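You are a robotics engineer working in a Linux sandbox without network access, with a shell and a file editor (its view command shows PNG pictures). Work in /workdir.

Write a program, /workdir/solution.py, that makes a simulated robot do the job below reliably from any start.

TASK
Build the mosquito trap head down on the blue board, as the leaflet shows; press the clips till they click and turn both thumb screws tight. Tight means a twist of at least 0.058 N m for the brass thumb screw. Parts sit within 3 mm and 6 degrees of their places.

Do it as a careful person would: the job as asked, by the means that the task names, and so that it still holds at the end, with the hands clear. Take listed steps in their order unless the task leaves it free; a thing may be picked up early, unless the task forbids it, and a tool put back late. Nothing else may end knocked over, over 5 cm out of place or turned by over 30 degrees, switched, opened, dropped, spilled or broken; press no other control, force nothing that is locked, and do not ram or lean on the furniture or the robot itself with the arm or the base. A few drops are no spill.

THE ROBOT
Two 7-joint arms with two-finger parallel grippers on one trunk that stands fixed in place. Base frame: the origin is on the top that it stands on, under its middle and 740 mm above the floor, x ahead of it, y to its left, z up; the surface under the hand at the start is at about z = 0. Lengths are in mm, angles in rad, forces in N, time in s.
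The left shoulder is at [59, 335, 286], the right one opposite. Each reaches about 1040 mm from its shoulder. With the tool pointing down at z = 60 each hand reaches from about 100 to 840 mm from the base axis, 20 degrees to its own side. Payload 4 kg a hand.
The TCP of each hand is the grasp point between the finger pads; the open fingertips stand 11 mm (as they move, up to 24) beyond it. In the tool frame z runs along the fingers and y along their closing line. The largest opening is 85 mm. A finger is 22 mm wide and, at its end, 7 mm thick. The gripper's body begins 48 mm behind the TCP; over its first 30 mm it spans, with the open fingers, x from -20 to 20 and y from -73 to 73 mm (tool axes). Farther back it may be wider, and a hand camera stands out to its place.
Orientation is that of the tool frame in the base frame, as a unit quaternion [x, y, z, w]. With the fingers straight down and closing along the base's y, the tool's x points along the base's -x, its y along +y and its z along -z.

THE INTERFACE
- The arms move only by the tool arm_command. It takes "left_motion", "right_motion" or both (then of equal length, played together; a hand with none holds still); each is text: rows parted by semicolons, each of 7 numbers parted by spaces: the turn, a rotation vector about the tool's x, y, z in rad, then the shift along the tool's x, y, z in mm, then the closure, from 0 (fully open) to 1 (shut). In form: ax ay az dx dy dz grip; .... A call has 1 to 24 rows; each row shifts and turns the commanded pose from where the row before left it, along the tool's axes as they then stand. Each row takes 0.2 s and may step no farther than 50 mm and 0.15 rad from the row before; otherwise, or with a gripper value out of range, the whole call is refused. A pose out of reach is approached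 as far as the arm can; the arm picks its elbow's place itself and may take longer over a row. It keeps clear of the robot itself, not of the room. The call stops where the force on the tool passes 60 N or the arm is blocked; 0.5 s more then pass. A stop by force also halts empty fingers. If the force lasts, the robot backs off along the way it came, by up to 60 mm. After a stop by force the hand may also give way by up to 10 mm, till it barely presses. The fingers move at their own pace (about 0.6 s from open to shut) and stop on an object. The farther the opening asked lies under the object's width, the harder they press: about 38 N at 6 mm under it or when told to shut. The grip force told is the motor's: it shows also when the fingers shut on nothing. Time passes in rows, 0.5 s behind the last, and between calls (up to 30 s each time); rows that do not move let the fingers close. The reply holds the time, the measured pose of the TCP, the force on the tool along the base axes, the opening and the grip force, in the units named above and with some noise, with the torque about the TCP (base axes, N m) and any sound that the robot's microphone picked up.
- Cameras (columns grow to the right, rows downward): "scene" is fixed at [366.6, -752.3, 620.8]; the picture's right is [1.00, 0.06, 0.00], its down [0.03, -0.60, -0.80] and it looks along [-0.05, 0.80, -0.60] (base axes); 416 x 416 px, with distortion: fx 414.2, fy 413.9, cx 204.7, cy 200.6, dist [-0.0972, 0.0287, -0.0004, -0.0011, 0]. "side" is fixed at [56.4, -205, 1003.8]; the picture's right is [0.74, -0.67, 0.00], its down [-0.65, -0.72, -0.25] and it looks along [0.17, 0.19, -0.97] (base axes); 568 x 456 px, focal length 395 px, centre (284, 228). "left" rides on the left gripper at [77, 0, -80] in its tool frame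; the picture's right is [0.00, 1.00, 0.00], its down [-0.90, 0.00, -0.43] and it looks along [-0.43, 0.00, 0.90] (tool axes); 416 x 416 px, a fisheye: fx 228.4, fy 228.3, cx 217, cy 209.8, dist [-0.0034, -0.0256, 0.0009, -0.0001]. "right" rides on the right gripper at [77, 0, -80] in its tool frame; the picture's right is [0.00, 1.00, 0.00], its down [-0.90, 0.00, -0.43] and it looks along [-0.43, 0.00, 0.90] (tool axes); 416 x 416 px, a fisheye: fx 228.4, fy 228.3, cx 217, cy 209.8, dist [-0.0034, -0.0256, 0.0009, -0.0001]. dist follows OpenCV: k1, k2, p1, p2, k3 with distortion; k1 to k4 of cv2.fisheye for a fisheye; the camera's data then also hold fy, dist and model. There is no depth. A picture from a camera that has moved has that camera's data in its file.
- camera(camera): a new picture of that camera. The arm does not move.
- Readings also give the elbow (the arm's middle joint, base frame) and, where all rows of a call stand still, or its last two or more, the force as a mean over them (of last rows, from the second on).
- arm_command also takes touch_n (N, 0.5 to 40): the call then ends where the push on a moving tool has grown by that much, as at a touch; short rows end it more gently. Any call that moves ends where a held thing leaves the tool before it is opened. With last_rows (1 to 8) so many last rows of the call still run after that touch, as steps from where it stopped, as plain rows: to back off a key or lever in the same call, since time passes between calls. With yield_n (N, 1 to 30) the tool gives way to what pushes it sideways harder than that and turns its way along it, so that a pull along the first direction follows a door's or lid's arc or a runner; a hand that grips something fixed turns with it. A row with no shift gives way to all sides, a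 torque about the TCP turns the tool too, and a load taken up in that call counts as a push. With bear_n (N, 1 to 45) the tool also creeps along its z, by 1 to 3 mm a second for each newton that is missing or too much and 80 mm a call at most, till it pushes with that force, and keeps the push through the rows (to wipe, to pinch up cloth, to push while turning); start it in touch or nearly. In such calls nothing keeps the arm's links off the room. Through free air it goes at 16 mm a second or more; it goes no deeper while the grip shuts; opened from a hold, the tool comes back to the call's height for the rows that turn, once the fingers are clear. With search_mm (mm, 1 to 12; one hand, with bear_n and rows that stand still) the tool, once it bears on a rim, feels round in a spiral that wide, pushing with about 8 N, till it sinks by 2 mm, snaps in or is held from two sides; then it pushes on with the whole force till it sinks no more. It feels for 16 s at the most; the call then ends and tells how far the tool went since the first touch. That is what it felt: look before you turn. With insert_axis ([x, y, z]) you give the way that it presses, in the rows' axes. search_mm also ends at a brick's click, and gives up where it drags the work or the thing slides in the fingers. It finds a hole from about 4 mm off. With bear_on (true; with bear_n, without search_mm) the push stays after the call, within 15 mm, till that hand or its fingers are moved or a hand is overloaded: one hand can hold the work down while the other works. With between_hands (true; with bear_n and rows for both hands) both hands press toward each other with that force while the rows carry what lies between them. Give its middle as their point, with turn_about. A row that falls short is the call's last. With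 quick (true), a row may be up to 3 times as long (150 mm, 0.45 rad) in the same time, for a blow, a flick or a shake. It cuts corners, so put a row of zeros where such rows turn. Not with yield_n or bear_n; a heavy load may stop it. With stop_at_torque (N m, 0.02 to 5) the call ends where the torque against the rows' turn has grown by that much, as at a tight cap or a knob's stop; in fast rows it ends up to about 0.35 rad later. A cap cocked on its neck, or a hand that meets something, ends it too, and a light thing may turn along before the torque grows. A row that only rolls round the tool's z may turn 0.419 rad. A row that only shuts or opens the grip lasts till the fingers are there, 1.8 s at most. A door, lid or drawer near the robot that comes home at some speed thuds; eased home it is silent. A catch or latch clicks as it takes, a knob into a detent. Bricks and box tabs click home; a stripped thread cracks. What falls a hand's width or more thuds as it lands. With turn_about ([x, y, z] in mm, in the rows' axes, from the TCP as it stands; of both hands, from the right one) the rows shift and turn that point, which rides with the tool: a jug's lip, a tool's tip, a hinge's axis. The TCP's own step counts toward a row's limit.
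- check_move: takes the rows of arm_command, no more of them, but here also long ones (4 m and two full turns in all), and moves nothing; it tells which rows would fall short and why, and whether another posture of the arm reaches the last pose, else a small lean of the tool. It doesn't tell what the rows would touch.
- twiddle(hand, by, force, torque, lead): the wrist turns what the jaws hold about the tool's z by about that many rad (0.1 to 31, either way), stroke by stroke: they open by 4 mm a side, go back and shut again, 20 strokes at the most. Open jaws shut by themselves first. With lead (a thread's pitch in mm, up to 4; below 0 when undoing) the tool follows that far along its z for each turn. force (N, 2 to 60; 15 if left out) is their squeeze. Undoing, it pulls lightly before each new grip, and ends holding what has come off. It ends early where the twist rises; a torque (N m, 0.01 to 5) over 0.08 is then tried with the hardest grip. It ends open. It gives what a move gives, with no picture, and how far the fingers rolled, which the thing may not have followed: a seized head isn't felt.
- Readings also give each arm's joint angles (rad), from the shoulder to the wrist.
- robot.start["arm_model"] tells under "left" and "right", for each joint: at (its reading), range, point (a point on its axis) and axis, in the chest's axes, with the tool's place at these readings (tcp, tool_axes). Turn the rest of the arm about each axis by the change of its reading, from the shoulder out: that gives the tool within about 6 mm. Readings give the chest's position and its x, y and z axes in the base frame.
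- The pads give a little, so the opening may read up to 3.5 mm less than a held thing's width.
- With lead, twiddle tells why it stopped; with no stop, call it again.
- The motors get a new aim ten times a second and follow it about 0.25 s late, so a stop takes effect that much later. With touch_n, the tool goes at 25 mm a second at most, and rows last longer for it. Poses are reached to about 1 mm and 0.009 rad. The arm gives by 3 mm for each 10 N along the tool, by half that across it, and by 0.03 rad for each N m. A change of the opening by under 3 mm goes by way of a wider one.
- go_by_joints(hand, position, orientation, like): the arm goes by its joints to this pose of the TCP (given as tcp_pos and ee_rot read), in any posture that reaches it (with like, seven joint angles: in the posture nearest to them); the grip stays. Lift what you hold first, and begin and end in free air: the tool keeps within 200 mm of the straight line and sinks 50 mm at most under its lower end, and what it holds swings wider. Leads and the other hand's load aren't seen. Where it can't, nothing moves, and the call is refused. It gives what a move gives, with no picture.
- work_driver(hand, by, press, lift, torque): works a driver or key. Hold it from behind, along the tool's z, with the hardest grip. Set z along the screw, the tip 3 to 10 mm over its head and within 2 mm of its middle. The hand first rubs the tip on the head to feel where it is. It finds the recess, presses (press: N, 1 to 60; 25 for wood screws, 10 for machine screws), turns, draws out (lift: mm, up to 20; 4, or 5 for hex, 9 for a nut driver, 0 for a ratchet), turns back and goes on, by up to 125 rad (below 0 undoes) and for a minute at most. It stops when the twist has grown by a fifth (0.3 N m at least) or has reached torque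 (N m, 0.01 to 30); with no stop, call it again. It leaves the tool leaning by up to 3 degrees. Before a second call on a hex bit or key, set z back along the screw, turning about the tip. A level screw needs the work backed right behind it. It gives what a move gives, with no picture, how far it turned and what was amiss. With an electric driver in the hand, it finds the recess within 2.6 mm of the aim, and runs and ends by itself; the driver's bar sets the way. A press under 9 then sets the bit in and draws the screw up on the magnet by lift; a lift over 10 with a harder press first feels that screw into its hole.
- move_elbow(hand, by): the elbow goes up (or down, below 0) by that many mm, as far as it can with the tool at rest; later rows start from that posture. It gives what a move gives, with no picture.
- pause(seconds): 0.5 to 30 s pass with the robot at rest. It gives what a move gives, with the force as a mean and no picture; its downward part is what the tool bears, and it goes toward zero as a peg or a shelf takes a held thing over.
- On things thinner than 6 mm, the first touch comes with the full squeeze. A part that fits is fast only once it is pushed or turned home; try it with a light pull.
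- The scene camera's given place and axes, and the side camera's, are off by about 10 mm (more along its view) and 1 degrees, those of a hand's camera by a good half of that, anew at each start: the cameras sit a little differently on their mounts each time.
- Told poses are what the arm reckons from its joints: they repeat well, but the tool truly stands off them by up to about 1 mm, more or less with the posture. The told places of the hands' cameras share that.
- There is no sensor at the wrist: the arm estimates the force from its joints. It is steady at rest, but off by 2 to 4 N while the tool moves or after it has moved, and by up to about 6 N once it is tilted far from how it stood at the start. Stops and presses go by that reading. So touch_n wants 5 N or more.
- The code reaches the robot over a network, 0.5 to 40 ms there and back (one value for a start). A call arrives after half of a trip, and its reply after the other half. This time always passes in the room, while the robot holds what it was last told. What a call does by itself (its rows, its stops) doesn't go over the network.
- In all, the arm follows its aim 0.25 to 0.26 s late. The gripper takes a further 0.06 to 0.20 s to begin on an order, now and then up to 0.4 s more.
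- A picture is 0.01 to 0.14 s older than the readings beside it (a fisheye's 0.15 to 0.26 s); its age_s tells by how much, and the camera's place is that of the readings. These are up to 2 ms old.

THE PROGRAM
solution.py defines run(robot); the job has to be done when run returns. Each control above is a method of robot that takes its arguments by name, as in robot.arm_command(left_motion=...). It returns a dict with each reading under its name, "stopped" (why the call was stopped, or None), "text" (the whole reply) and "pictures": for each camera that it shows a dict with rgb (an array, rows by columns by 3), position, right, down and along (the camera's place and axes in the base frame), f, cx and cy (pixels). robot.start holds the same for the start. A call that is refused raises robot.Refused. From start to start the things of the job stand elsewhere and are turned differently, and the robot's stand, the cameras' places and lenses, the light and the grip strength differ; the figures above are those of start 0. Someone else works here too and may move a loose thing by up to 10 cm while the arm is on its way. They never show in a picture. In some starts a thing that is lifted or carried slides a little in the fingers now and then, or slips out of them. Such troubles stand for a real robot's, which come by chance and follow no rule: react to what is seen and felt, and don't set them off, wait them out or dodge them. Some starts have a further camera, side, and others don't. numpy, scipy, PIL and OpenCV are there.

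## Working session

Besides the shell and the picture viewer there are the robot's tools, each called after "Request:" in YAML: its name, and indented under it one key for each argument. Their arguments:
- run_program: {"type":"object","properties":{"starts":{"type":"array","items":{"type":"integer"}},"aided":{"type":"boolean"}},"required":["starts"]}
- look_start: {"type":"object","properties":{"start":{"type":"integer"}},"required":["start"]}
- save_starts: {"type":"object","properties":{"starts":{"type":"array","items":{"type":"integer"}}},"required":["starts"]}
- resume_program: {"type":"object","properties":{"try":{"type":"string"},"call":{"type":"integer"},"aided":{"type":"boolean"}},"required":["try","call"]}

Start 0 reads:
clock: 0.0
left_tcp_pos: [431.8, 157.7, 278.3]
left_ee_rot: [0.0, 1.0, 0.0, 0.0]
left_contact_force: [0.0, 0.0, 0.0]
left_torque: [0.0, 0.0, 0.0]
left_grip_width: 85.1
left_finger_force: 0.1
left_joint angles: [-0.112, 0.365, -0.754, 1.614, 0.258, 1.265, 2.454]
left_elbow: [203.9, 352.9, 681.0]
right_tcp_pos: [498.7, -217.9, 301.8]
right_ee_rot: [0.0, 1.0, 0.001, 0.001]
right_contact_force: [0.0, 0.0, 0.0]
right_torque: [0.0, 0.0, 0.0]
right_grip_width: 85.1
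right_finger_force: 0.0
right_joint angles: [-0.391, 0.567, -1.094, 1.415, 0.501, 1.456, 2.449]
right_elbow: [261.1, -421.9, 643.9]
chest position: [-0.1, 0.1, 285.8]
chest axes: [[1.0, 0.0, 0.0], [0.0, 1.0, 0.0], [0.0, 0.0, 1.0]]
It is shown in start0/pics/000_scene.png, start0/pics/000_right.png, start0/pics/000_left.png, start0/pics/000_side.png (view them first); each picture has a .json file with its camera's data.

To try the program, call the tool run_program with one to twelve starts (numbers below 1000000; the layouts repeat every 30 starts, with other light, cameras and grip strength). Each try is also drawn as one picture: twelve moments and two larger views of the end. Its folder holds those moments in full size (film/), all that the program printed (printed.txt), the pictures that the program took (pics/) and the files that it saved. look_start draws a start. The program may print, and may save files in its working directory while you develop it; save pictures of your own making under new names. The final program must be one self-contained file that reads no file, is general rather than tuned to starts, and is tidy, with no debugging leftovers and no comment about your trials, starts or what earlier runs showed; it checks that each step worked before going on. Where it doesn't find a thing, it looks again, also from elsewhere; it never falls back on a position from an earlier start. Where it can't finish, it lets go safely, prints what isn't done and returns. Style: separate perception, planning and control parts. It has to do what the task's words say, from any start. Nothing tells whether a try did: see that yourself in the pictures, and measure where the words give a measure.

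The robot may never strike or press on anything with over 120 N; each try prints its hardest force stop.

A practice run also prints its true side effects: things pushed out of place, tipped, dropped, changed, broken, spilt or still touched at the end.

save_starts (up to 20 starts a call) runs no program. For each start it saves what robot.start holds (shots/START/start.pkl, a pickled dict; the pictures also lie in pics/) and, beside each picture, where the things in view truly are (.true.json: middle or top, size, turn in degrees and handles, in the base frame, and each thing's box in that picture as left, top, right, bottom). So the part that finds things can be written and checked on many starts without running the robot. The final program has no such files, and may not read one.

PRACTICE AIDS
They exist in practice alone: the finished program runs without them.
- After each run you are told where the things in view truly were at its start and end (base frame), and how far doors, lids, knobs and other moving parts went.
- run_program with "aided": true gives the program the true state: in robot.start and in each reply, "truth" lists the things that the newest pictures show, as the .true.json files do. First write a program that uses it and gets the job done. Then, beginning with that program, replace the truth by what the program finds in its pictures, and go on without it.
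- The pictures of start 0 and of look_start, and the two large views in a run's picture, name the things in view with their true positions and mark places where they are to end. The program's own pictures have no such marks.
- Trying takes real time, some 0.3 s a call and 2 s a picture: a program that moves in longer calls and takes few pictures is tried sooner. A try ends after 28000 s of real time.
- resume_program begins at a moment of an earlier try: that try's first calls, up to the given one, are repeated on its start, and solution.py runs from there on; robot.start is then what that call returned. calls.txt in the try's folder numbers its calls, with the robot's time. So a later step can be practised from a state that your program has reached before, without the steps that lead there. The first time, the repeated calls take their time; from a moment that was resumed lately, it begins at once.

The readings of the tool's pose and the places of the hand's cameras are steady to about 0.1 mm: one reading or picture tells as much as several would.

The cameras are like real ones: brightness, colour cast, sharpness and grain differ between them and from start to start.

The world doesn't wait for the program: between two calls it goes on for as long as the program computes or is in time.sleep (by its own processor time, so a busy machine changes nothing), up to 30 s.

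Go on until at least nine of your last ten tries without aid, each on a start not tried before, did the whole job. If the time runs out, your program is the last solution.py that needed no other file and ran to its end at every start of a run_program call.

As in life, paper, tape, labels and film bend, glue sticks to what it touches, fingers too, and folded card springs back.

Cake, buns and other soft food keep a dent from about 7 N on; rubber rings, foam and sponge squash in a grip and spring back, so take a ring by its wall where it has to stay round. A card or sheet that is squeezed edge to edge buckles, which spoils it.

```bash
cd /workdir && ls -laR . | head -50 && cat start0/pics/*.json | head -200; nproc; free -g; python3 -V; python3 -c "import cv2, scipy, numpy; print(cv2.__version__, scipy.__version__, numpy.__version__)"
```

```text
.:
total 16
drwxr-xr-x  4 agent agent 4096 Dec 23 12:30 .
drwxr-xr-x 22 root  root  4096 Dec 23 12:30 ..
drwxr-xr-x  2 agent agent 4096 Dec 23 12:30 pics
drwxr-xr-x  3 agent agent 4096 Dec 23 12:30 start0

./pics:
total 8
drwxr-xr-x 2 agent agent 4096 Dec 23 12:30 .
drwxr-xr-x 4 agent agent 4096 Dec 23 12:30 ..

./start0:
total 12
drwxr-xr-x 3 agent agent 4096 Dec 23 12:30 .
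drwxr-xr-x 4 agent agent 4096 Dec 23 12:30 ..
drwxr-xr-x 2 agent agent 4096 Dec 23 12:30 pics

./start0/pics:
total 1232
drwxr-xr-x 2 agent agent   4096 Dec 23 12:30 .
drwxr-xr-x 3 agent agent   4096 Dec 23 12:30 ..
-rw-r--r-- 1 agent agent    270 Jan  1  1970 000_left.json
-rw-r--r-- 1 agent agent 253873 Jan  1  1970 000_left.png
-rw-r--r-- 1 agent agent    270 Jan  1  1970 000_right.json
-rw-r--r-- 1 agent agent 262281 Jan  1  1970 000_right.png
-rw-r--r-- 1 agent agent    274 Jan  1  1970 000_scene.json
-rw-r--r-- 1 agent agent 274214 Jan  1  1970 000_scene.png
-rw-r--r-- 1 agent agent    196 Jan  1  1970 000_side.json
-rw-r--r-- 1 agent agent 441334 Jan  1  1970 000_side.png
{"position": [355.3, 158.2, 358.0], "right": [-0.0005, 1.0, 0.0001], "down": [0.9032, 0.0004, 0.4292], "along": [0.4292, 0.0004, -0.9032], "f": 228.4, "cx": 217.0, "cy": 209.8, "fy": 228.3, "dist": [-0.0034, -0.0256, 0.0009, -0.0001], "model": "fisheye", "age_s": 0.204}{"position": [421.8, -218.0, 381.6], "right": [0.0004, 1.0, 0.002], "down": [0.9023, -0.0011, 0.4312], "along": [0.4312, 0.0017, -0.9023], "f": 228.4, "cx": 217.0, "cy": 209.8, "fy": 228.3, "dist": [-0.0034, -0.0256, 0.0009, -0.0001], "model": "fisheye", "age_s": 0.222}{"position": [366.6, -752.3, 620.8], "right": [0.9983, 0.0578, 0.0], "down": [0.0349, -0.6032, -0.7968], "along": [-0.046, 0.7955, -0.6042], "f": 414.2, "cx": 204.7, "cy": 200.6, "fy": 413.9, "dist": [-0.0972, 0.0287, -0.0004, -0.0011, 0], "model": "radial", "age_s": 0.039}{"position": [56.4, -205.0, 1003.8], "right": [0.7417, -0.6707, 0.0], "down": [-0.6488, -0.7175, -0.2536], "along": [0.1701, 0.1881, -0.9673], "f": 395.3, "cx": 284.0, "cy": 228.0, "age_s": 0.043}2
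               total        used        free      shared  buff/cache   available
Mem:               3           0           3           0           0           3
Swap:              0           0           0
Python 3.13.15
4.12.0 1.16.1 2.3.5
```

View /workdir/start0/pics/000_scene.png

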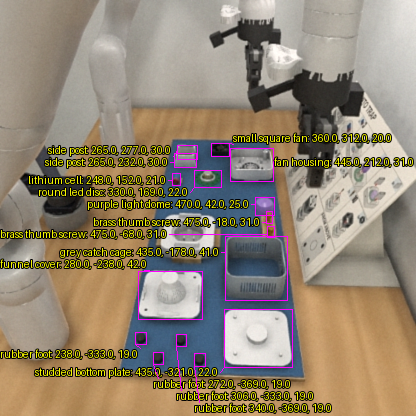

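View /workdir/start0/pics/000_right.png

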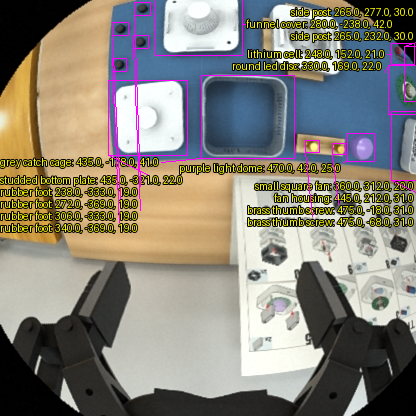

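View /workdir/start0/pics/000_left.png

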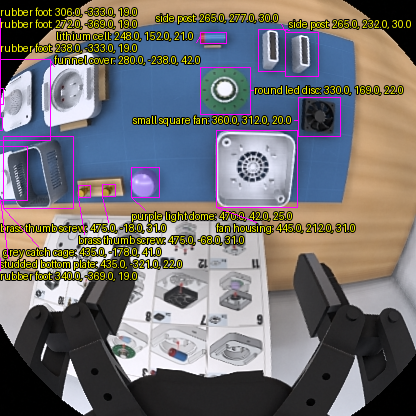

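View /workdir/start0/pics/000_side.png

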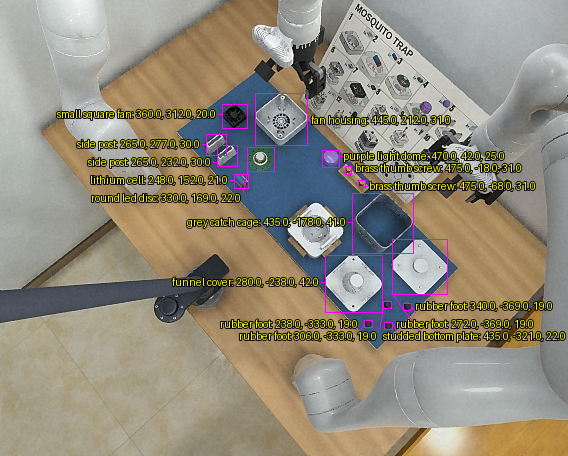

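Request:
save_starts:
  starts: [0,1,2,3,4,5,6,7,8,9,10,11,12,13,14,15,16,17,18,19]

```text
shots/0: start.pkl, pics/000_scene.true.json, pics/000_right.true.json, pics/000_left.true.json, pics/000_side.true.json
shots/1: start.pkl, pics/000_scene.true.json, pics/000_right.true.json, pics/000_left.true.json, pics/000_side.true.json
shots/2: start.pkl, pics/000_scene.true.json, pics/000_right.true.json, pics/000_left.true.json, pics/000_side.true.json
shots/3: start.pkl, pics/000_scene.true.json, pics/000_right.true.json, pics/000_left.true.json, pics/000_side.true.json
shots/4: start.pkl, pics/000_scene.true.json, pics/000_right.true.json, pics/000_left.true.json, pics/000_side.true.json
shots/5: start.pkl, pics/000_scene.true.json, pics/000_right.true.json, pics/000_left.true.json, pics/000_side.true.json
shots/6: start.pkl, pics/000_scene.true.json, pics/000_right.true.json, pics/000_left.true.json, pics/000_side.true.json
shots/7: start.pkl, pics/000_scene.true.json, pics/000_right.true.json, pics/000_left.true.json, pics/000_side.true.json
shots/8: start.pkl, pics/000_scene.true.json, pics/000_right.true.json, pics/000_left.true.json, pics/000_side.true.json
shots/9: start.pkl, pics/000_scene.true.json, pics/000_right.true.json, pics/000_left.true.json, pics/000_side.true.json
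shots/10: start.pkl, pics/000_scene.true.json, pics/000_right.true.json, pics/000_left.true.json, pics/000_side.true.json
shots/11: start.pkl, pics/000_scene.true.json, pics/000_right.true.json, pics/000_left.true.json, pics/000_side.true.json
shots/12: start.pkl, pics/000_scene.true.json, pics/000_right.true.json, pics/000_left.true.json, pics/000_side.true.json
shots/13: start.pkl, pics/000_scene.true.json, pics/000_right.true.json, pics/000_left.true.json, pics/000_side.true.json
shots/14: start.pkl, pics/000_scene.true.json, pics/000_right.true.json, pics/000_left.true.json, pics/000_side.true.json
shots/15: start.pkl, pics/000_scene.true.json, pics/000_right.true.json, pics/000_left.true.json, pics/000_side.true.json
shots/16: start.pkl, pics/000_scene.true.json, pics/000_right.true.json, pics/000_left.true.json, pics/000_side.true.json
shots/17: start.pkl, pics/000_scene.true.json, pics/000_right.true.json, pics/000_left.true.json, pics/000_side.true.json
shots/18: start.pkl, pics/000_scene.true.json, pics/000_right.true.json, pics/000_left.true.json, pics/000_side.true.json
shots/19: start.pkl, pics/000_scene.true.json, pics/000_right.true.json, pics/000_left.true.json, pics/000_side.true.json
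```

```bash
cd /workdir && ls shots/0 shots/0/pics; cat shots/0/pics/000_side.true.json; echo; python3 -c "
import pickle
s=pickle.load(open('shots/0/start.pkl','rb'))
for k,v in s.items():
    if k=='pictures':
        for c,p in v.items(): print(c,{a:(b if a!='rgb' else b.shape) for a,b in p.items()})
    else: print(k,repr(v))
"
```

```text
shots/0:
pics
start.pkl

shots/0/pics:
000_left.json
000_left.png
000_left.true.json
000_right.json
000_right.png
000_right.true.json
000_scene.json
000_scene.png
000_scene.true.json
000_side.json
000_side.png
000_side.true.json
{"time_s": 0.0, "things": [{"name": "small square fan", "centre": [360.0, 312.0, 20.0], "size": [50.0, 50.0, 15.0], "yaw": -90.0, "tilt": 0, "foot_top_z": [12.0, 27.0], "box": [222, 104, 247, 128]}, {"name": "funnel cover", "centre": [280.0, -238.0, 42.0], "size": [110.0, 110.0, 56.0], "yaw": -90.0, "tilt": 0, "foot_top_z": [14.0, 70.0], "box": [325, 255, 382, 312]}, {"name": "lithium cell", "centre": [248.0, 152.0, 21.0], "size": [35.0, 18.0, 18.0], "yaw": -90.0, "tilt": 11, "foot_top_z": [10.0, 31.0], "box": [234, 174, 248, 188]}, {"name": "round led disc", "centre": [330.0, 169.0, 22.0], "size": [72.0, 72.0, 20.0], "yaw": -90.0, "tilt": 0, "foot_top_z": [12.0, 32.0], "box": [247, 147, 274, 171]}, {"name": "purple light dome", "centre": [470.0, 42.0, 25.0], "size": [44.0, 44.0, 26.0], "yaw": -90.0, "tilt": 0, "foot_top_z": [12.0, 38.0], "box": [322, 150, 339, 167]}, {"name": "side post", "centre": [265.0, 232.0, 30.0], "size": [14.0, 60.0, 36.0], "yaw": -90.0, "tilt": 0, "foot_top_z": [12.0, 48.0], "box": [217, 145, 237, 166]}, {"name": "side post", "centre": [265.0, 277.0, 30.0], "size": [14.0, 60.0, 36.0], "yaw": -90.0, "tilt": 0, "foot_top_z": [12.0, 48.0], "box": [206, 134, 226, 155]}, {"name": "fan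 housing", "centre": [445.0, 212.0, 31.0], "size": [110.0, 110.0, 38.0], "yaw": -90.0, "tilt": 0, "foot_top_z": [12.0, 50.0], "box": [255, 93, 307, 145]}, {"name": "brass thumb screw", "centre": [475.0, -18.0, 31.0], "size": [14.0, 14.0, 34.0], "yaw": -90.0, "tilt": 0, "foot_top_z": [14.0, 48.0], "box": [345, 166, 351, 174]}, {"name": "brass thumb screw", "centre": [475.0, -68.0, 31.0], "size": [14.0, 14.0, 34.0], "yaw": -90.0, "tilt": 0, "foot_top_z": [14.0, 48.0], "box": [358, 180, 365, 187]}, {"name": "grey catch cage", "centre": [435.0, -178.0, 41.0], "size": [110.0, 110.0, 58.0], "yaw": -90.0, "tilt": 0, "foot_top_z": [12.0, 70.0], "box": [352, 193, 413, 253]}, {"name": "studded bottom plate", "centre": [435.0, -321.0, 22.0], "size": [110.0, 110.0, 19.0], "yaw": -90.0, "tilt": 0, "foot_top_z": [12.0, 31.0], "box": [392, 239, 447, 294]}, {"name": "rubber foot", "centre": [238.0, -333.0, 19.0], "size": [16.0, 16.0, 13.0], "yaw": -90.0, "tilt": 0, "foot_top_z": [12.0, 25.0], "box": [364, 320, 372, 327]}, {"name": "rubber foot", "centre": [272.0, -369.0, 19.0], "size": [16.0, 16.0, 13.0], "yaw": -90.0, "tilt": 0, "foot_top_z": [12.0, 25.0], "box": [384, 322, 392, 329]}, {"name": "rubber foot", "centre": [306.0, -333.0, 19.0], "size": [16.0, 16.0, 13.0], "yaw": -90.0, "tilt": 0, "foot_top_z": [12.0, 25.0], "box": [383, 301, 391, 308]}, {"name": "rubber foot", "centre": [340.0, -369.0, 19.0], "size": [16.0, 16.0, 13.0], "yaw": -90.0, "tilt": 0, "foot_top_z": [12.0, 25.0], "box": [403, 303, 411, 310]}]}
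stopped None
text 'clock: 0.0\nleft_tcp_pos: [431.8, 157.7, 278.3]\nleft_ee_rot: [0.0, 1.0, 0.0, 0.0]\nleft_contact_force: [0.0, 0.0, 0.0]\nleft_torque: [0.0, 0.0, 0.0]\nleft_grip_width: 85.1\nleft_finger_force: 0.1\nleft_joint angles: [-0.112, 0.365, -0.754, 1.614, 0.258, 1.265, 2.454]\nleft_elbow: [203.9, 352.9, 681.0]\nright_tcp_pos: [498.7, -217.9, 301.8]\nright_ee_rot: [0.0, 1.0, 0.001, 0.001]\nright_contact_force: [0.0, 0.0, 0.0]\nright_torque: [0.0, 0.0, 0.0]\nright_grip_width: 85.1\nright_finger_force: 0.0\nright_joint angles: [-0.391, 0.567, -1.094, 1.415, 0.501, 1.456, 2.449]\nright_elbow: [261.1, -421.9, 643.9]\nchest position: [-0.1, 0.1, 285.8]\nchest axes: [[1.0, 0.0, 0.0], [0.0, 1.0, 0.0], [0.0, 0.0, 1.0]]'
clock 0.0
left_tcp_pos [431.8, 157.7, 278.3]
left_ee_rot [0.0, 1.0, 0.0, 0.0]
left_contact_force [0.0, 0.0, 0.0]
left_torque [0.0, 0.0, 0.0]
left_grip_width 85.1
left_finger_force 0.1
left_joint angles [-0.112, 0.365, -0.754, 1.614, 0.258, 1.265, 2.454]
left_elbow [203.9, 352.9, 681.0]
right_tcp_pos [498.7, -217.9, 301.8]
right_ee_rot [0.0, 1.0, 0.001, 0.001]
right_contact_force [0.0, 0.0, 0.0]
right_torque [0.0, 0.0, 0.0]
right_grip_width 85.1
right_finger_force 0.0
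right_joint angles [-0.391, 0.567, -1.094, 1.415, 0.501, 1.456, 2.449]
right_elbow [261.1, -421.9, 643.9]
chest position [-0.1, 0.1, 285.8]
chest axes [[1.0, 0.0, 0.0], [0.0, 1.0, 0.0], [0.0, 0.0, 1.0]]
scene {'position': array([ 366.6, -752.3,  620.8]), 'right': array([0.9983, 0.0578, 0.    ]), 'down': array([ 0.0349, -0.6032, -0.7968]), 'along': array([-0.046 ,  0.7955, -0.6042]), 'f': 414.2, 'cx': 204.7, 'cy': 200.6, 'fy': 413.9, 'dist': array([-0.0972,  0.0287, -0.0004, -0.0011,  0.    ]), 'model': 'radial', 'age_s': 0.039, 'rgb': (416, 416, 3)}
right {'position': array([ 421.8, -218. ,  381.6]), 'right': array([4.e-04, 1.e+00, 2.e-03]), 'down': array([ 0.9023, -0.0011,  0.4312]), 'along': array([ 0.4312,  0.0017, -0.9023]), 'f': 228.4, 'cx': 217.0, 'cy': 209.8, 'fy': 228.3, 'dist': array([-0.0034, -0.0256,  0.0009, -0.0001]), 'model': 'fisheye', 'age_s': 0.222, 'rgb': (416, 416, 3)}
left {'position': array([355.3, 158.2, 358. ]), 'right': array([-5.e-04,  1.e+00,  1.e-04]), 'down': array([9.032e-01, 4.000e-04, 4.292e-01]), 'along': array([ 4.292e-01,  4.000e-04, -9.032e-01]), 'f': 228.4, 'cx': 217.0, 'cy': 209.8, 'fy': 228.3, 'dist': array([-0.0034, -0.0256,  0.0009, -0.0001]), 'model': 'fisheye', 'age_s': 0.204, 'rgb': (416, 416, 3)}
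side {'position': array([  56.4, -205. , 1003.8]), 'right': array([ 0.7417, -0.6707,  0.    ]), 'down': array([-0.6488, -0.7175, -0.2536]), 'along': array([ 0.1701,  0.1881, -0.9673]), 'f': 395.3, 'cx': 284.0, 'cy': 228.0, 'age_s': 0.043, 'rgb': (456, 568, 3)}
arm_model {'left': {'at': [-0.1124, 0.36442, -0.75451, 1.6146, 0.25813, 1.26589, 2.45341], 'range': [[-3.05433, 3.05433], [-2.19911, 2.19911], [-3.05433, 3.05433], [0.03491, 2.53073], [-3.05433, 3.05433], [-2.04204, 2.04204], [-3.05433, 3.05433]], 'point': [[60.0, 330.0, -128.3], [59.4, 335.3, 0.0], [133.2, 350.1, 196.6], [204.2, 353.4, 394.7], [354.3, 222.1, 333.7], [432.2, 157.9, 301.9], [432.0, 157.7, 134.4]], 'axis': [[0.0, 0.0, -1.0], [-0.1121, 0.9937, 0.0], [0.3542, 0.04, 0.9343], [0.5542, 0.7957, -0.2442], [0.737, -0.6055, -0.3003], [0.6346, 0.7728, -0.0007], [-0.0005, -0.0005, -1.0]], 'slides': [False, False, False, False, False, False, False], 'tcp': [432.0, 157.6, -7.6], 'tool_axes': [[-1.0, -0.0006, 0.0005], [-0.0006, 1.0, -0.0005], [-0.0005, -0.0005, -1.0]]}, 'right': {'at': [-0.39095, 0.56723, -1.09397, 1.41564, 0.50108, 1.45543, 2.4487], 'range': [[-3.05433, 3.05433], [-2.19911, 2.19911], [-3.05433, 3.05433], [0.03491, 2.53073], [-3.05433, 3.05433], [-2.04204, 2.04204], [-3.05433, 3.05433]], 'point': [[60.0, -330.0, -128.3], [58.0, -335.0, 0.0], [160.0, -383.9, 177.5], [261.2, -422.5, 358.0], [417.3, -285.7, 337.4], [498.2, -218.4, 325.4], [498.4, -218.0, 158.0]], 'axis': [[0.0, 0.0, 1.0], [0.381, 0.9246, 0.0], [-0.4967, 0.2047, -0.8434], [-0.518, 0.7098, 0.4773], [-0.7648, -0.6343, 0.1132], [-0.6384, 0.7697, 0.0001], [-0.0015, -0.0014, 1.0]], 'slides': [False, False, False, False, False, False, False], 'tcp': [498.6, -217.8, 15.9], 'tool_axes': [[-1.0, 0.0005, -0.0015], [0.0005, 1.0, 0.0014], [0.0015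, 0.0014, -1.0]]}}
```

```bash
cd /workdir && python3 -c "
import pickle, json, numpy as np
from PIL import Image
for i in range(20):
    s=pickle.load(open(f'shots/{i}/start.pkl','rb'))
    print(i,[k for k in ('scene','side','left','right') if k in s], s['left_tcp_pos'], s['right_tcp_pos'], s['chest position'], s['scene']['position'], s['scene']['rgb'].shape, s['left']['rgb'].shape, s['left']['f'], s['left'].get('model'))
    T={}
    for c in ('scene','side','left','right'):
        try: t=json.load(open(f'shots/{i}/pics/000_{c}.true.json'))
        except: continue
        for th in t['things']: T[(th['name'],tuple(th['centre']))]=th
    print('   ', '; '.join(f\"{k[0]} {k[1]} {v['yaw']}\" for k,v in sorted(T.items())))
ims=[np.array(Image.open(f'shots/{i}/pics/000_scene.png').convert('RGB').resize((416,416))) for i in range(20)]
Image.fromarray(np.vstack([np.hstack(ims[r*4:r*4+4]) for r in range(3)])).save('m_scene.png')
"
```

```text
Traceback (most recent call last):
  File "<string>", line 6, in <module>
    print(i,[k for k in ('scene','side','left','right') if k in s], s['left_tcp_pos'], s['right_tcp_pos'], s['chest position'], s['scene']['position'], s['scene']['rgb'].shape, s['left']['rgb'].shape, s['left']['f'], s['left'].get('model'))
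                                                                                                                                ~^^^^^^^^^
KeyError: 'scene'
```

View /workdir/m_scene.png

```text
The path /workdir/m_scene.png does not exist. Please provide a valid path.
```

```bash
cd /workdir && python3 -c "
import pickle, json, numpy as np
from PIL import Image
for i in range(20):
    s=pickle.load(open(f'shots/{i}/start.pkl','rb'))
    P=s['pictures']
    print(i,list(P), s['left_tcp_pos'], s['right_tcp_pos'], s['chest position'], P['scene']['position'], P['scene']['rgb'].shape, P['left']['rgb'].shape, P['left']['f'], P['left'].get('model'))
    T={}
    for c in ('scene','side','left','right'):
        try: t=json.load(open(f'shots/{i}/pics/000_{c}.true.json'))
        except: continue
        for th in t['things']: T[(th['name'],tuple(th['centre']))]=th
    print('   ', '; '.join(f\"{k[0].split()[-1]} {[int(x) for x in k[1]]} {v['yaw']}\" for k,v in sorted(T.items())))
ims=[np.array(Image.open(f'shots/{i}/pics/000_scene.png').convert('RGB').resize((416,416))) for i in range(20)]
Image.fromarray(np.vstack([np.hstack(ims[r*4:r*4+4]) for r in range(3)])).save('m_scene.png')
"
```

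```text
0 ['scene', 'right', 'left', 'side'] [431.8, 157.7, 278.3] [498.7, -217.9, 301.8] [-0.1, 0.1, 285.8] [ 366.6 -752.3  620.8] (416, 416, 3) (416, 416, 3) 228.4 fisheye
    screw [475, -68, 31] -90.0; screw [475, -18, 31] -90.0; housing [445, 212, 31] -90.0; cover [280, -238, 42] -90.0; cage [435, -178, 41] -90.0; cell [248, 152, 21] -90.0; dome [470, 42, 25] -90.0; disc [330, 169, 22] -90.0; foot [238, -333, 19] -90.0; foot [272, -369, 19] -90.0; foot [306, -333, 19] -90.0; foot [340, -369, 19] -90.0; post [265, 232, 30] -90.0; post [265, 277, 30] -90.0; fan [360, 312, 20] -90.0; plate [435, -321, 22] -90.0
1 ['scene', 'right', 'left', 'side'] [416.3, 195.1, 285.3] [480.5, -254.9, 273.1] [-0.1, 0.1, 285.7] [  23.7 -803.5  444.5] (416, 416, 3) (416, 416, 3) 228.4 fisheye
    screw [475, -68, 31] -90.0; screw [475, -18, 31] -90.0; housing [445, 212, 31] -90.0; cover [280, -238, 42] -90.0; cage [435, -178, 41] -90.0; cell [248, 152, 21] -90.0; dome [470, 42, 25] -90.0; disc [330, 169, 22] -90.0; foot [238, -333, 19] -90.0; foot [272, -369, 19] -90.0; foot [306, -333, 19] -90.0; foot [340, -369, 19] -90.0; post [265, 232, 30] -90.0; post [265, 277, 30] -90.0; fan [360, 312, 20] -90.0; plate [435, -321, 22] -90.0
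2 ['scene', 'right', 'left', 'side'] [425.0, 174.5, 347.4] [482.5, -249.5, 274.7] [-0.1, 0.0, 285.8] [ 243.9 -806.8  540.1] (416, 416, 3) (416, 416, 3) 228.4 fisheye
    screw [475, -68, 31] -90.0; screw [475, -18, 31] -90.0; housing [445, 212, 31] -90.0; cover [280, -238, 42] -90.0; cage [435, -178, 41] -90.0; cell [248, 152, 21] -90.0; dome [470, 42, 25] -90.0; disc [330, 169, 22] -90.0; foot [238, -333, 19] -90.0; foot [272, -369, 19] -90.0; foot [306, -333, 19] -90.0; foot [340, -369, 19] -90.0; post [265, 232, 30] -90.0; post [265, 277, 30] -90.0; fan [360, 312, 20] -90.0; plate [435, -321, 22] -90.0
3 ['scene', 'right', 'left', 'side'] [435.8, 146.8, 281.8] [432.4, -157.9, 366.0] [-0.3, -0.0, 285.9] [  45.4 -801.3  463.4] (416, 416, 3) (416, 416, 3) 228.4 fisheye
    screw [475, -68, 31] -90.0; screw [475, -18, 31] -90.0; housing [445, 212, 31] -90.0; cover [280, -238, 42] -90.0; cage [435, -178, 41] -90.0; cell [248, 152, 21] -90.0; dome [470, 42, 25] -90.0; disc [330, 169, 22] -90.0; foot [238, -333, 19] -90.0; foot [272, -369, 19] -90.0; foot [306, -333, 19] -90.0; foot [340, -369, 19] -90.0; post [265, 232, 30] -90.0; post [265, 277, 30] -90.0; fan [360, 312, 20] -90.0; plate [435, -321, 22] -90.0
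4 ['scene', 'right', 'left', 'side'] [422.7, 180.3, 334.1] [421.7, -184.5, 366.7] [-0.1, -0.0, 286.0] [ 242.7 -687.6  726.2] (416, 416, 3) (416, 416, 3) 228.4 fisheye
    screw [475, -68, 31] -90.0; screw [475, -18, 31] -90.0; housing [445, 212, 31] -90.0; cover [280, -238, 42] -90.0; cage [435, -178, 41] -90.0; cell [248, 152, 21] -90.0; dome [470, 42, 25] -90.0; disc [330, 169, 22] -90.0; foot [238, -333, 19] -90.0; foot [272, -369, 19] -90.0; foot [306, -333, 19] -90.0; foot [340, -369, 19] -90.0; post [265, 232, 30] -90.0; post [265, 277, 30] -90.0; fan [360, 312, 20] -90.0; plate [435, -321, 22] -90.0
5 ['scene', 'right', 'left', 'side'] [423.2, 180.0, 361.4] [421.9, -182.9, 363.9] [0.1, -0.1, 285.9] [ 425.1 -708.2  670.6] (416, 416, 3) (416, 416, 3) 228.4 fisheye
    screw [475, -68, 31] -90.0; screw [475, -18, 31] -90.0; housing [445, 212, 31] -90.0; cover [280, -238, 42] -90.0; cage [435, -178, 41] -90.0; cell [248, 152, 21] -90.0; dome [470, 42, 25] -90.0; disc [330, 169, 22] -90.0; foot [238, -333, 19] -90.0; foot [272, -369, 19] -90.0; foot [306, -333, 19] -90.0; foot [340, -369, 19] -90.0; post [265, 232, 30] -90.0; post [265, 277, 30] -90.0; fan [360, 312, 20] -90.0; plate [435, -321, 22] -90.0
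6 ['scene', 'right', 'left', 'side'] [425.1, 175.3, 270.9] [411.9, -204.3, 347.1] [-0.2, -0.1, 285.9] [ 377.9 -893.4 1019.9] (416, 416, 3) (416, 416, 3) 228.4 fisheye
    screw [475, -68, 31] -90.0; screw [475, -18, 31] -90.0; housing [445, 212, 31] -90.0; cover [280, -238, 42] -90.0; cage [435, -178, 41] -90.0; cell [248, 152, 21] -90.0; dome [470, 42, 25] -90.0; disc [330, 169, 22] -90.0; foot [238, -333, 19] -90.0; foot [272, -369, 19] -90.0; foot [306, -333, 19] -90.0; foot [340, -369, 19] -90.0; post [265, 232, 30] -90.0; post [265, 277, 30] -90.0; fan [360, 312, 20] -90.0; plate [435, -321, 22] -90.0
7 ['scene', 'right', 'left', 'side'] [416.1, 195.8, 261.2] [429.5, -162.2, 259.2] [-0.0, 0.2, 285.8] [ 401.2 -683.2  711.1] (416, 416, 3) (416, 416, 3) 228.4 fisheye
    screw [475, -68, 31] -90.0; screw [475, -18, 31] -90.0; housing [445, 212, 31] -90.0; cover [280, -238, 42] -90.0; cage [435, -178, 41] -90.0; cell [248, 152, 21] -90.0; dome [470, 42, 25] -90.0; disc [330, 169, 22] -90.0; foot [238, -333, 19] -90.0; foot [272, -369, 19] -90.0; foot [306, -333, 19] -90.0; foot [340, -369, 19] -90.0; post [265, 232, 30] -90.0; post [265, 277, 30] -90.0; fan [360, 312, 20] -90.0; plate [435, -321, 22] -90.0
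8 ['scene', 'right', 'left', 'side'] [500.9, 212.3, 305.5] [418.1, -192.2, 334.6] [-0.1, 0.1, 285.9] [-76.8 364.9 877.9] (416, 416, 3) (416, 416, 3) 228.4 fisheye
    screw [475, -68, 31] -90.0; screw [475, -18, 31] -90.0; housing [445, 212, 31] -90.0; cover [280, -238, 42] -90.0; cage [435, -178, 41] -90.0; cell [248, 152, 21] -90.0; dome [470, 42, 25] -90.0; disc [330, 169, 22] -90.0; foot [238, -333, 19] -90.0; foot [272, -369, 19] -90.0; foot [306, -333, 19] -90.0; foot [340, -369, 19] -90.0; post [265, 232, 30] -90.0; post [265, 277, 30] -90.0; fan [360, 312, 20] -90.0; plate [435, -321, 22] -90.0
9 ['scene', 'right', 'left', 'side'] [429.7, 163.2, 331.3] [406.3, -216.8, 346.8] [-0.0, -0.2, 285.9] [ 582.6 -765.8  454.9] (416, 416, 3) (416, 416, 3) 228.4 fisheye
    screw [475, -68, 31] -90.0; screw [475, -18, 31] -90.0; housing [445, 212, 31] -90.0; cover [280, -238, 42] -90.0; cage [435, -178, 41] -90.0; cell [248, 152, 21] -90.0; dome [470, 42, 25] -90.0; disc [330, 169, 22] -90.0; foot [238, -333, 19] -90.0; foot [272, -369, 19] -90.0; foot [306, -333, 19] -90.0; foot [340, -369, 19] -90.0; post [265, 232, 30] -90.0; post [265, 277, 30] -90.0; fan [360, 312, 20] -90.0; plate [435, -321, 22] -90.0
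10 ['scene', 'right', 'left', 'side'] [432.4, 156.2, 348.4] [481.6, -252.2, 308.5] [0.1, 0.0, 285.7] [ 418.6 -732.4  634.3] (416, 416, 3) (416, 416, 3) 228.4 fisheye
    screw [475, -68, 31] -90.0; screw [475, -18, 31] -90.0; housing [445, 212, 31] -90.0; cover [280, -238, 42] -90.0; cage [435, -178, 41] -90.0; cell [248, 152, 21] -90.0; dome [470, 42, 25] -90.0; disc [330, 169, 22] -90.0; foot [238, -333, 19] -90.0; foot [272, -369, 19] -90.0; foot [306, -333, 19] -90.0; foot [340, -369, 19] -90.0; post [265, 232, 30] -90.0; post [265, 277, 30] -90.0; fan [360, 312, 20] -90.0; plate [435, -321, 22] -90.0
11 ['scene', 'right', 'left', 'side'] [362.9, 99.1, 340.7] [466.7, -278.5, 319.4] [-0.0, 0.0, 285.7] [  67.9 -288.8  986. ] (416, 416, 3) (416, 416, 3) 228.4 fisheye
    screw [475, -68, 31] -90.0; screw [475, -18, 31] -90.0; housing [445, 212, 31] -90.0; cover [280, -238, 42] -90.0; cage [435, -178, 41] -90.0; cell [248, 152, 21] -90.0; dome [470, 42, 25] -90.0; disc [330, 169, 22] -90.0; foot [238, -333, 19] -90.0; foot [272, -369, 19] -90.0; foot [306, -333, 19] -90.0; foot [340, -369, 19] -90.0; post [265, 232, 30] -90.0; post [265, 277, 30] -90.0; fan [360, 312, 20] -90.0; plate [435, -321, 22] -90.0
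12 ['scene', 'right', 'left', 'side'] [433.4, 154.0, 362.7] [414.8, -197.7, 326.1] [-0.1, -0.1, 285.8] [ 393.9 -714.6  681.7] (416, 416, 3) (416, 416, 3) 228.4 fisheye
    screw [475, -68, 31] -90.0; screw [475, -18, 31] -90.0; housing [445, 212, 31] -90.0; cover [280, -238, 42] -90.0; cage [435, -178, 41] -90.0; cell [248, 152, 21] -90.0; dome [470, 42, 25] -90.0; disc [330, 169, 22] -90.0; foot [238, -333, 19] -90.0; foot [272, -369, 19] -90.0; foot [306, -333, 19] -90.0; foot [340, -369, 19] -90.0; post [265, 232, 30] -90.0; post [265, 277, 30] -90.0; fan [360, 312, 20] -90.0; plate [435, -321, 22] -90.0
13 ['scene', 'right', 'left', 'side'] [519.9, 252.2, 282.7] [492.1, -231.7, 266.1] [0.0, -0.1, 285.7] [  95.8 -791.6  518.7] (416, 416, 3) (416, 416, 3) 228.4 fisheye
    screw [475, -68, 31] -90.0; screw [475, -18, 31] -90.0; housing [445, 212, 31] -90.0; cover [280, -238, 42] -90.0; cage [435, -178, 41] -90.0; cell [248, 152, 21] -90.0; dome [470, 42, 25] -90.0; disc [330, 169, 22] -90.0; foot [238, -333, 19] -90.0; foot [272, -369, 19] -90.0; foot [306, -333, 19] -90.0; foot [340, -369, 19] -90.0; post [265, 232, 30] -90.0; post [265, 277, 30] -90.0; fan [360, 312, 20] -90.0; plate [435, -321, 22] -90.0
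14 ['scene', 'right', 'left', 'side'] [416.5, 194.1, 328.6] [433.4, -154.3, 286.7] [-0.1, -0.0, 286.0] [ 413.4 -661.9  733.4] (416, 416, 3) (416, 416, 3) 228.4 fisheye
    screw [475, -68, 31] -90.0; screw [475, -18, 31] -90.0; housing [445, 212, 31] -90.0; cover [280, -238, 42] -90.0; cage [435, -178, 41] -90.0; cell [248, 152, 21] -90.0; dome [470, 42, 25] -90.0; disc [330, 169, 22] -90.0; foot [238, -333, 19] -90.0; foot [272, -369, 19] -90.0; foot [306, -333, 19] -90.0; foot [340, -369, 19] -90.0; post [265, 232, 30] -90.0; post [265, 277, 30] -90.0; fan [360, 312, 20] -90.0; plate [435, -321, 22] -90.0
15 ['scene', 'right', 'left', 'side'] [432.3, 156.6, 257.5] [429.9, -162.2, 292.6] [0.2, -0.1, 285.8] [ 250.9 -726.1  673.2] (416, 416, 3) (416, 416, 3) 228.4 fisheye
    screw [475, -68, 31] -90.0; screw [475, -18, 31] -90.0; housing [445, 212, 31] -90.0; cover [280, -238, 42] -90.0; cage [435, -178, 41] -90.0; cell [248, 152, 21] -90.0; dome [470, 42, 25] -90.0; disc [330, 169, 22] -90.0; foot [238, -333, 19] -90.0; foot [272, -369, 19] -90.0; foot [306, -333, 19] -90.0; foot [340, -369, 19] -90.0; post [265, 232, 30] -90.0; post [265, 277, 30] -90.0; fan [360, 312, 20] -90.0; plate [435, -321, 22] -90.0
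16 ['scene', 'right', 'left', 'side'] [438.4, 138.7, 346.3] [501.6, -210.0, 282.8] [-0.0, 0.0, 285.9] [ 353.9 -614.3  801.7] (416, 416, 3) (416, 416, 3) 228.4 fisheye
    screw [475, -68, 31] -90.0; screw [475, -18, 31] -90.0; housing [445, 212, 31] -90.0; cover [280, -238, 42] -90.0; cage [435, -178, 41] -90.0; cell [248, 152, 21] -90.0; dome [470, 42, 25] -90.0; disc [330, 169, 22] -90.0; foot [238, -333, 19] -90.0; foot [272, -369, 19] -90.0; foot [306, -333, 19] -90.0; foot [340, -369, 19] -90.0; post [265, 232, 30] -90.0; post [265, 277, 30] -90.0; fan [360, 312, 20] -90.0; plate [435, -321, 22] -90.0
17 ['scene', 'right', 'left', 'side'] [488.3, 238.4, 283.4] [428.9, -165.4, 341.5] [0.1, -0.0, 285.8] [  91.8 -790.5  517.5] (416, 416, 3) (416, 416, 3) 228.4 fisheye
    screw [475, -68, 31] -90.0; screw [475, -18, 31] -90.0; housing [445, 212, 31] -90.0; cover [280, -238, 42] -90.0; cage [435, -178, 41] -90.0; cell [248, 152, 21] -90.0; dome [470, 42, 25] -90.0; disc [330, 169, 22] -90.0; foot [238, -333, 19] -90.0; foot [272, -369, 19] -90.0; foot [306, -333, 19] -90.0; foot [340, -369, 19] -90.0; post [265, 232, 30] -90.0; post [265, 277, 30] -90.0; fan [360, 312, 20] -90.0; plate [435, -321, 22] -90.0
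18 ['scene', 'right', 'left', 'side'] [412.5, 203.6, 271.3] [422.9, -181.2, 332.7] [0.0, -0.2, 285.7] [ 543.5 -751.1  526. ] (416, 416, 3) (416, 416, 3) 228.4 fisheye
    screw [475, -68, 31] -90.0; screw [475, -18, 31] -90.0; housing [445, 212, 31] -90.0; cover [280, -238, 42] -90.0; cage [435, -178, 41] -90.0; cell [248, 152, 21] -90.0; dome [470, 42, 25] -90.0; disc [330, 169, 22] -90.0; foot [238, -333, 19] -90.0; foot [272, -369, 19] -90.0; foot [306, -333, 19] -90.0; foot [340, -369, 19] -90.0; post [265, 232, 30] -90.0; post [265, 277, 30] -90.0; fan [360, 312, 20] -90.0; plate [435, -321, 22] -90.0
19 ['scene', 'right', 'left', 'side'] [438.3, 139.6, 287.2] [481.4, -252.5, 259.3] [0.0, -0.0, 285.9] [ 340.1 -690.7  725.5] (416, 416, 3) (416, 416, 3) 228.4 fisheye
    screw [475, -68, 31] -90.0; screw [475, -18, 31] -90.0; housing [445, 212, 31] -90.0; cover [280, -238, 42] -90.0; cage [435, -178, 41] -90.0; cell [248, 152, 21] -90.0; dome [470, 42, 25] -90.0; disc [330, 169, 22] -90.0; foot [238, -333, 19] -90.0; foot [272, -369, 19] -90.0; foot [306, -333, 19] -90.0; foot [340, -369, 19] -90.0; post [265, 232, 30] -90.0; post [265, 277, 30] -90.0; fan [360, 312, 20] -90.0; plate [435, -321, 22] -90.0
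```

View /workdir/m_scene.png

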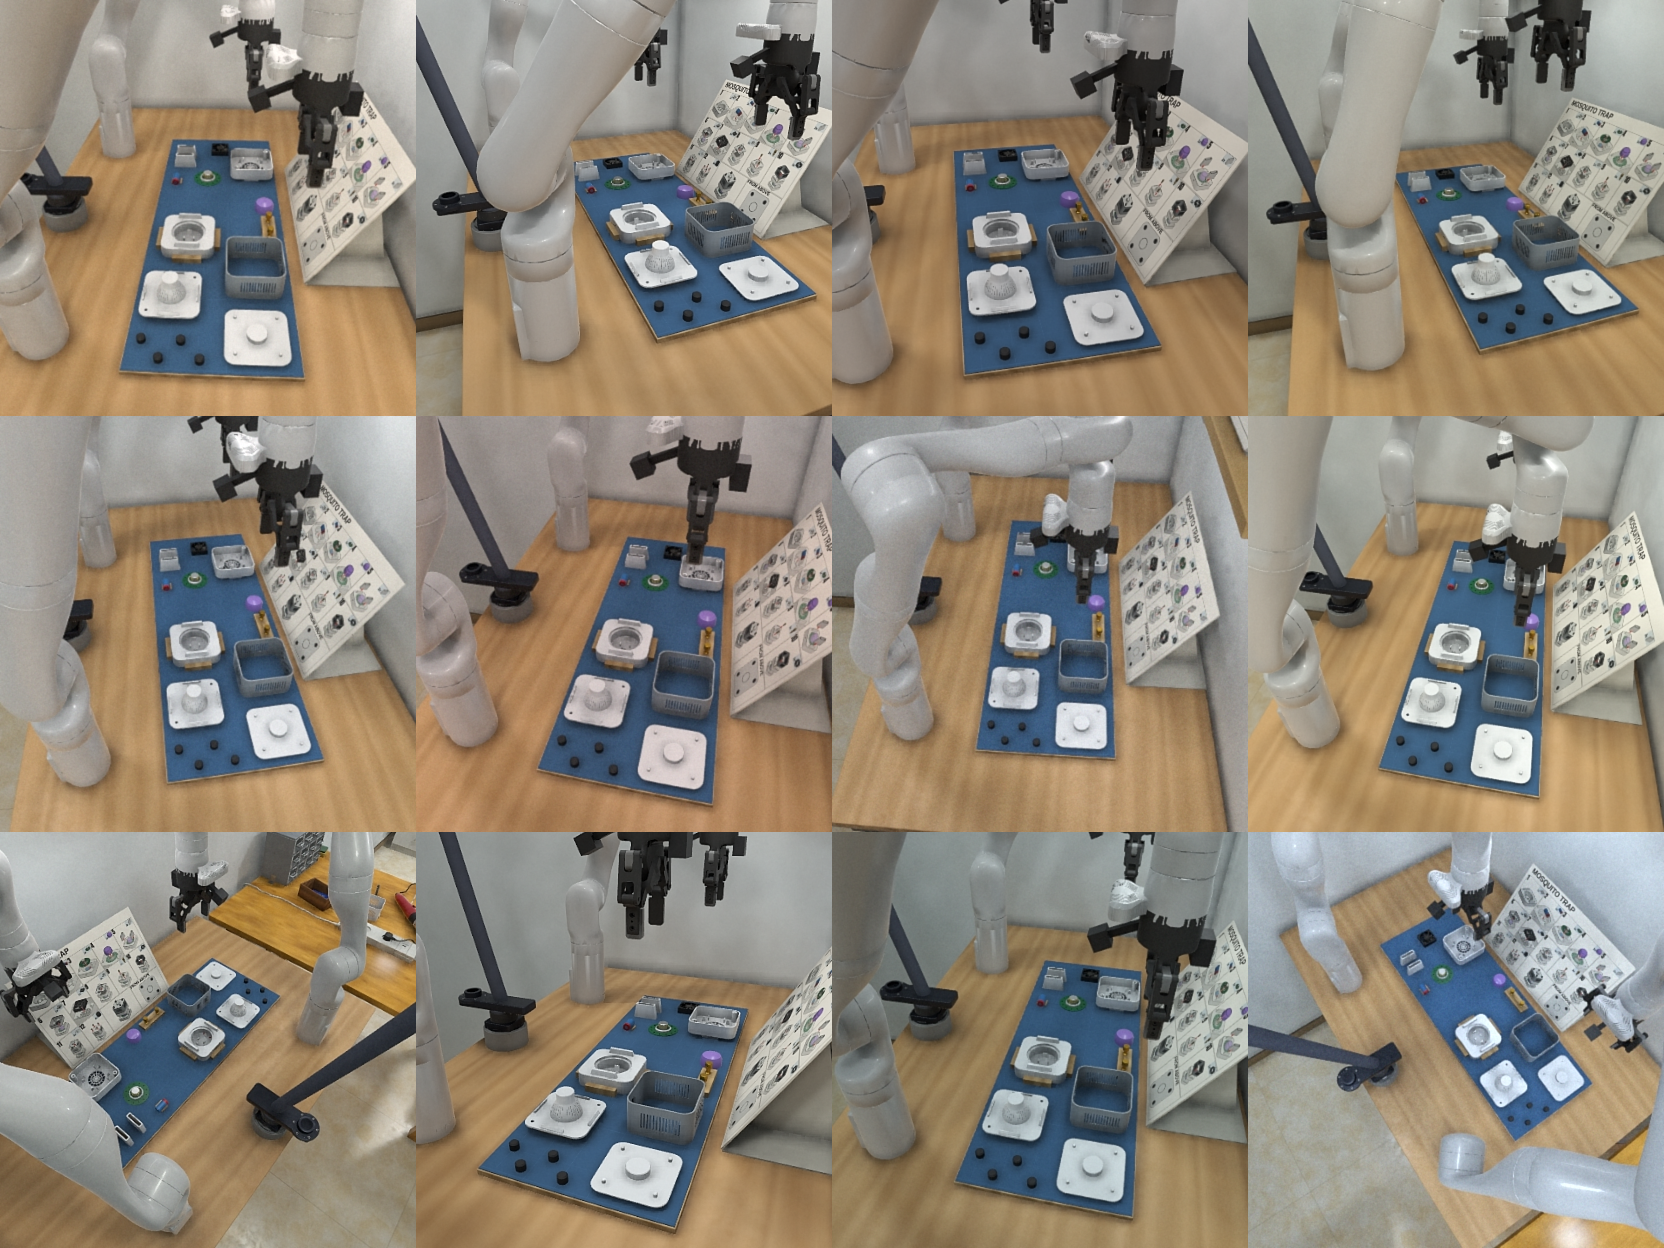

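Request:
save_starts:
  starts: [20,21,22,23,24,25,26,27,28,29,30,31,1000,54321,999998,777777]

```text
shots/20: start.pkl, pics/000_scene.true.json, pics/000_right.true.json, pics/000_left.true.json, pics/000_side.true.json
shots/21: start.pkl, pics/000_scene.true.json, pics/000_right.true.json, pics/000_left.true.json, pics/000_side.true.json
shots/22: start.pkl, pics/000_scene.true.json, pics/000_right.true.json, pics/000_left.true.json, pics/000_side.true.json
shots/23: start.pkl, pics/000_scene.true.json, pics/000_right.true.json, pics/000_left.true.json, pics/000_side.true.json
shots/24: start.pkl, pics/000_scene.true.json, pics/000_right.true.json, pics/000_left.true.json, pics/000_side.true.json
shots/25: start.pkl, pics/000_scene.true.json, pics/000_right.true.json, pics/000_left.true.json, pics/000_side.true.json
shots/26: start.pkl, pics/000_scene.true.json, pics/000_right.true.json, pics/000_left.true.json, pics/000_side.true.json
shots/27: start.pkl, pics/000_scene.true.json, pics/000_right.true.json, pics/000_left.true.json, pics/000_side.true.json
shots/28: start.pkl, pics/000_scene.true.json, pics/000_right.true.json, pics/000_left.true.json, pics/000_side.true.json
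shots/29: start.pkl, pics/000_scene.true.json, pics/000_right.true.json, pics/000_left.true.json, pics/000_side.true.json
shots/30: start.pkl, pics/000_scene.true.json, pics/000_right.true.json, pics/000_left.true.json, pics/000_side.true.json
shots/31: start.pkl, pics/000_scene.true.json, pics/000_right.true.json, pics/000_left.true.json, pics/000_side.true.json
shots/1000: start.pkl, pics/000_scene.true.json, pics/000_right.true.json, pics/000_left.true.json, pics/000_side.true.json
shots/54321: start.pkl, pics/000_scene.true.json, pics/000_right.true.json, pics/000_left.true.json, pics/000_side.true.json
shots/999998: start.pkl, pics/000_scene.true.json, pics/000_right.true.json, pics/000_left.true.json, pics/000_side.true.json
shots/777777: start.pkl, pics/000_scene.true.json, pics/000_right.true.json, pics/000_left.true.json, pics/000_side.true.json
```

```bash
cd /workdir && python3 -c "
import pickle, json, numpy as np
from PIL import Image
for i in list(range(20,32))+[1000,54321,999998,777777]:
    s=pickle.load(open(f'shots/{i}/start.pkl','rb'))
    P=s['pictures']
    print(i,list(P), s['left_tcp_pos'], s['right_tcp_pos'], s['chest position'], P['scene']['position'], P['scene']['rgb'].shape, P['left']['rgb'].shape, P['left']['f'], P['left']['cx'], P['right']['cx'],P['left'].get('model'))
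    T={}
    for c in ('scene','side','left','right'):
        try: t=json.load(open(f'shots/{i}/pics/000_{c}.true.json'))
        except: continue
        for th in t['things']: T[(th['name'],tuple(th['centre']))]=th
    print('   ', hash(str(sorted((k,v['yaw']) for k,v in T.items()))), len(T))
for c in ('side','left','right','scene'):
    im=Image.open(f'shots/0/pics/000_{c}.png'); im.resize((im.width*3,im.height*3),Image.BICUBIC).save(f'big_{c}.png')
"
```

```text
20 ['scene', 'right', 'left', 'side'] [438.4, 138.9, 286.3] [429.6, -164.2, 284.9] [-0.0, -0.1, 285.9] [ 353.3 -763.4  613.3] (416, 416, 3) (416, 416, 3) 228.4 217.0 217.0 fisheye
    7555130387547869319 16
21 ['scene', 'right', 'left', 'side'] [438.8, 137.9, 311.4] [486.8, -242.0, 304.9] [0.0, 0.0, 285.7] [ 379.1 -626.8  781.3] (416, 416, 3) (416, 416, 3) 228.4 217.0 217.0 fisheye
    7555130387547869319 16
22 ['scene', 'right', 'left', 'side'] [439.9, 134.5, 349.4] [468.6, -275.2, 260.4] [0.1, -0.1, 285.6] [ 106.1  124.3 1022.9] (416, 416, 3) (416, 416, 3) 228.4 217.0 217.0 fisheye
    7555130387547869319 16
23 ['scene', 'right', 'left', 'side'] [428.5, 167.0, 271.2] [486.3, -242.6, 309.6] [-0.0, 0.0, 285.9] [ 598.2 -773.8  429. ] (416, 416, 3) (416, 416, 3) 228.4 217.0 217.0 fisheye
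    7555130387547869319 16
24 ['scene', 'right', 'left', 'side'] [417.3, 192.4, 301.4] [480.0, -254.4, 287.8] [0.0, -0.1, 286.0] [ 235.7 -813.9  510. ] (416, 416, 3) (416, 416, 3) 228.4 217.0 217.0 fisheye
    7555130387547869319 16
25 ['scene', 'right', 'left', 'side'] [412.8, 203.6, 321.4] [432.2, -157.4, 326.7] [-0.2, 0.0, 286.0] [ 590.1 -760.   453.6] (416, 416, 3) (416, 416, 3) 228.4 217.0 217.0 fisheye
    7555130387547869319 16
26 ['scene', 'right', 'left', 'side'] [424.6, 176.0, 263.1] [427.5, -169.6, 316.9] [0.0, -0.0, 285.8] [ 254.5 -737.8  654.8] (416, 416, 3) (416, 416, 3) 228.4 217.0 217.0 fisheye
    7555130387547869319 16
27 ['scene', 'right', 'left', 'side'] [428.0, 167.3, 358.9] [477.8, -259.6, 313.3] [-0.0, -0.0, 285.8] [ 134.1 -826.   446.2] (416, 416, 3) (416, 416, 3) 228.4 217.0 217.0 fisheye
    7555130387547869319 16
28 ['scene', 'right', 'left', 'side'] [441.6, 126.7, 289.6] [482.5, -251.0, 282.8] [0.0, -0.0, 285.7] [ 114.6  -20.  1037. ] (416, 416, 3) (416, 416, 3) 228.4 217.0 217.0 fisheye
    7555130387547869319 16
29 ['scene', 'right', 'left', 'side'] [419.2, 187.9, 353.7] [480.5, -255.2, 268.0] [-0.0, -0.1, 285.9] [ 266.6 -814.8  502.5] (416, 416, 3) (416, 416, 3) 228.4 217.0 217.0 fisheye
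    7555130387547869319 16
30 ['scene', 'right', 'left', 'side'] [416.6, 195.2, 296.1] [468.3, -276.0, 336.2] [0.1, -0.0, 285.8] [ 386.4 -729.   653.8] (416, 416, 3) (416, 416, 3) 228.4 217.0 217.0 fisheye
    7555130387547869319 16
31 ['scene', 'right', 'left', 'side'] [440.6, 132.5, 330.8] [485.2, -245.7, 288.1] [0.0, 0.1, 285.8] [-392.2 -771.8 1456.6] (416, 416, 3) (416, 416, 3) 228.4 217.0 217.0 fisheye
    7555130387547869319 16
1000 ['scene', 'right', 'left', 'side'] [412.2, 204.4, 356.7] [468.6, -275.4, 313.4] [0.0, 0.0, 285.8] [ 301.6 -807.4  517.7] (416, 416, 3) (416, 416, 3) 228.4 217.0 217.0 fisheye
    7555130387547869319 16
54321 ['scene', 'right', 'left', 'side'] [442.9, 123.1, 333.2] [430.8, -159.7, 297.9] [-0.1, -0.0, 285.9] [ 448.3 -722.1  638.4] (416, 416, 3) (416, 416, 3) 228.4 217.0 217.0 fisheye
    7555130387547869319 16
999998 ['scene', 'right', 'left', 'side'] [422.6, 181.7, 366.3] [427.1, -171.1, 365.5] [-0.1, 0.0, 286.0] [  75.1 -792.7  502.1] (416, 416, 3) (416, 416, 3) 228.4 217.0 217.0 fisheye
    7555130387547869319 16
777777 ['scene', 'right', 'left', 'side'] [435.1, 149.0, 300.3] [486.5, -243.2, 332.1] [-0.0, 0.0, 285.7] [ 294.4 -828.1  467.3] (416, 416, 3) (416, 416, 3) 228.4 217.0 217.0 fisheye
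    7555130387547869319 16
```

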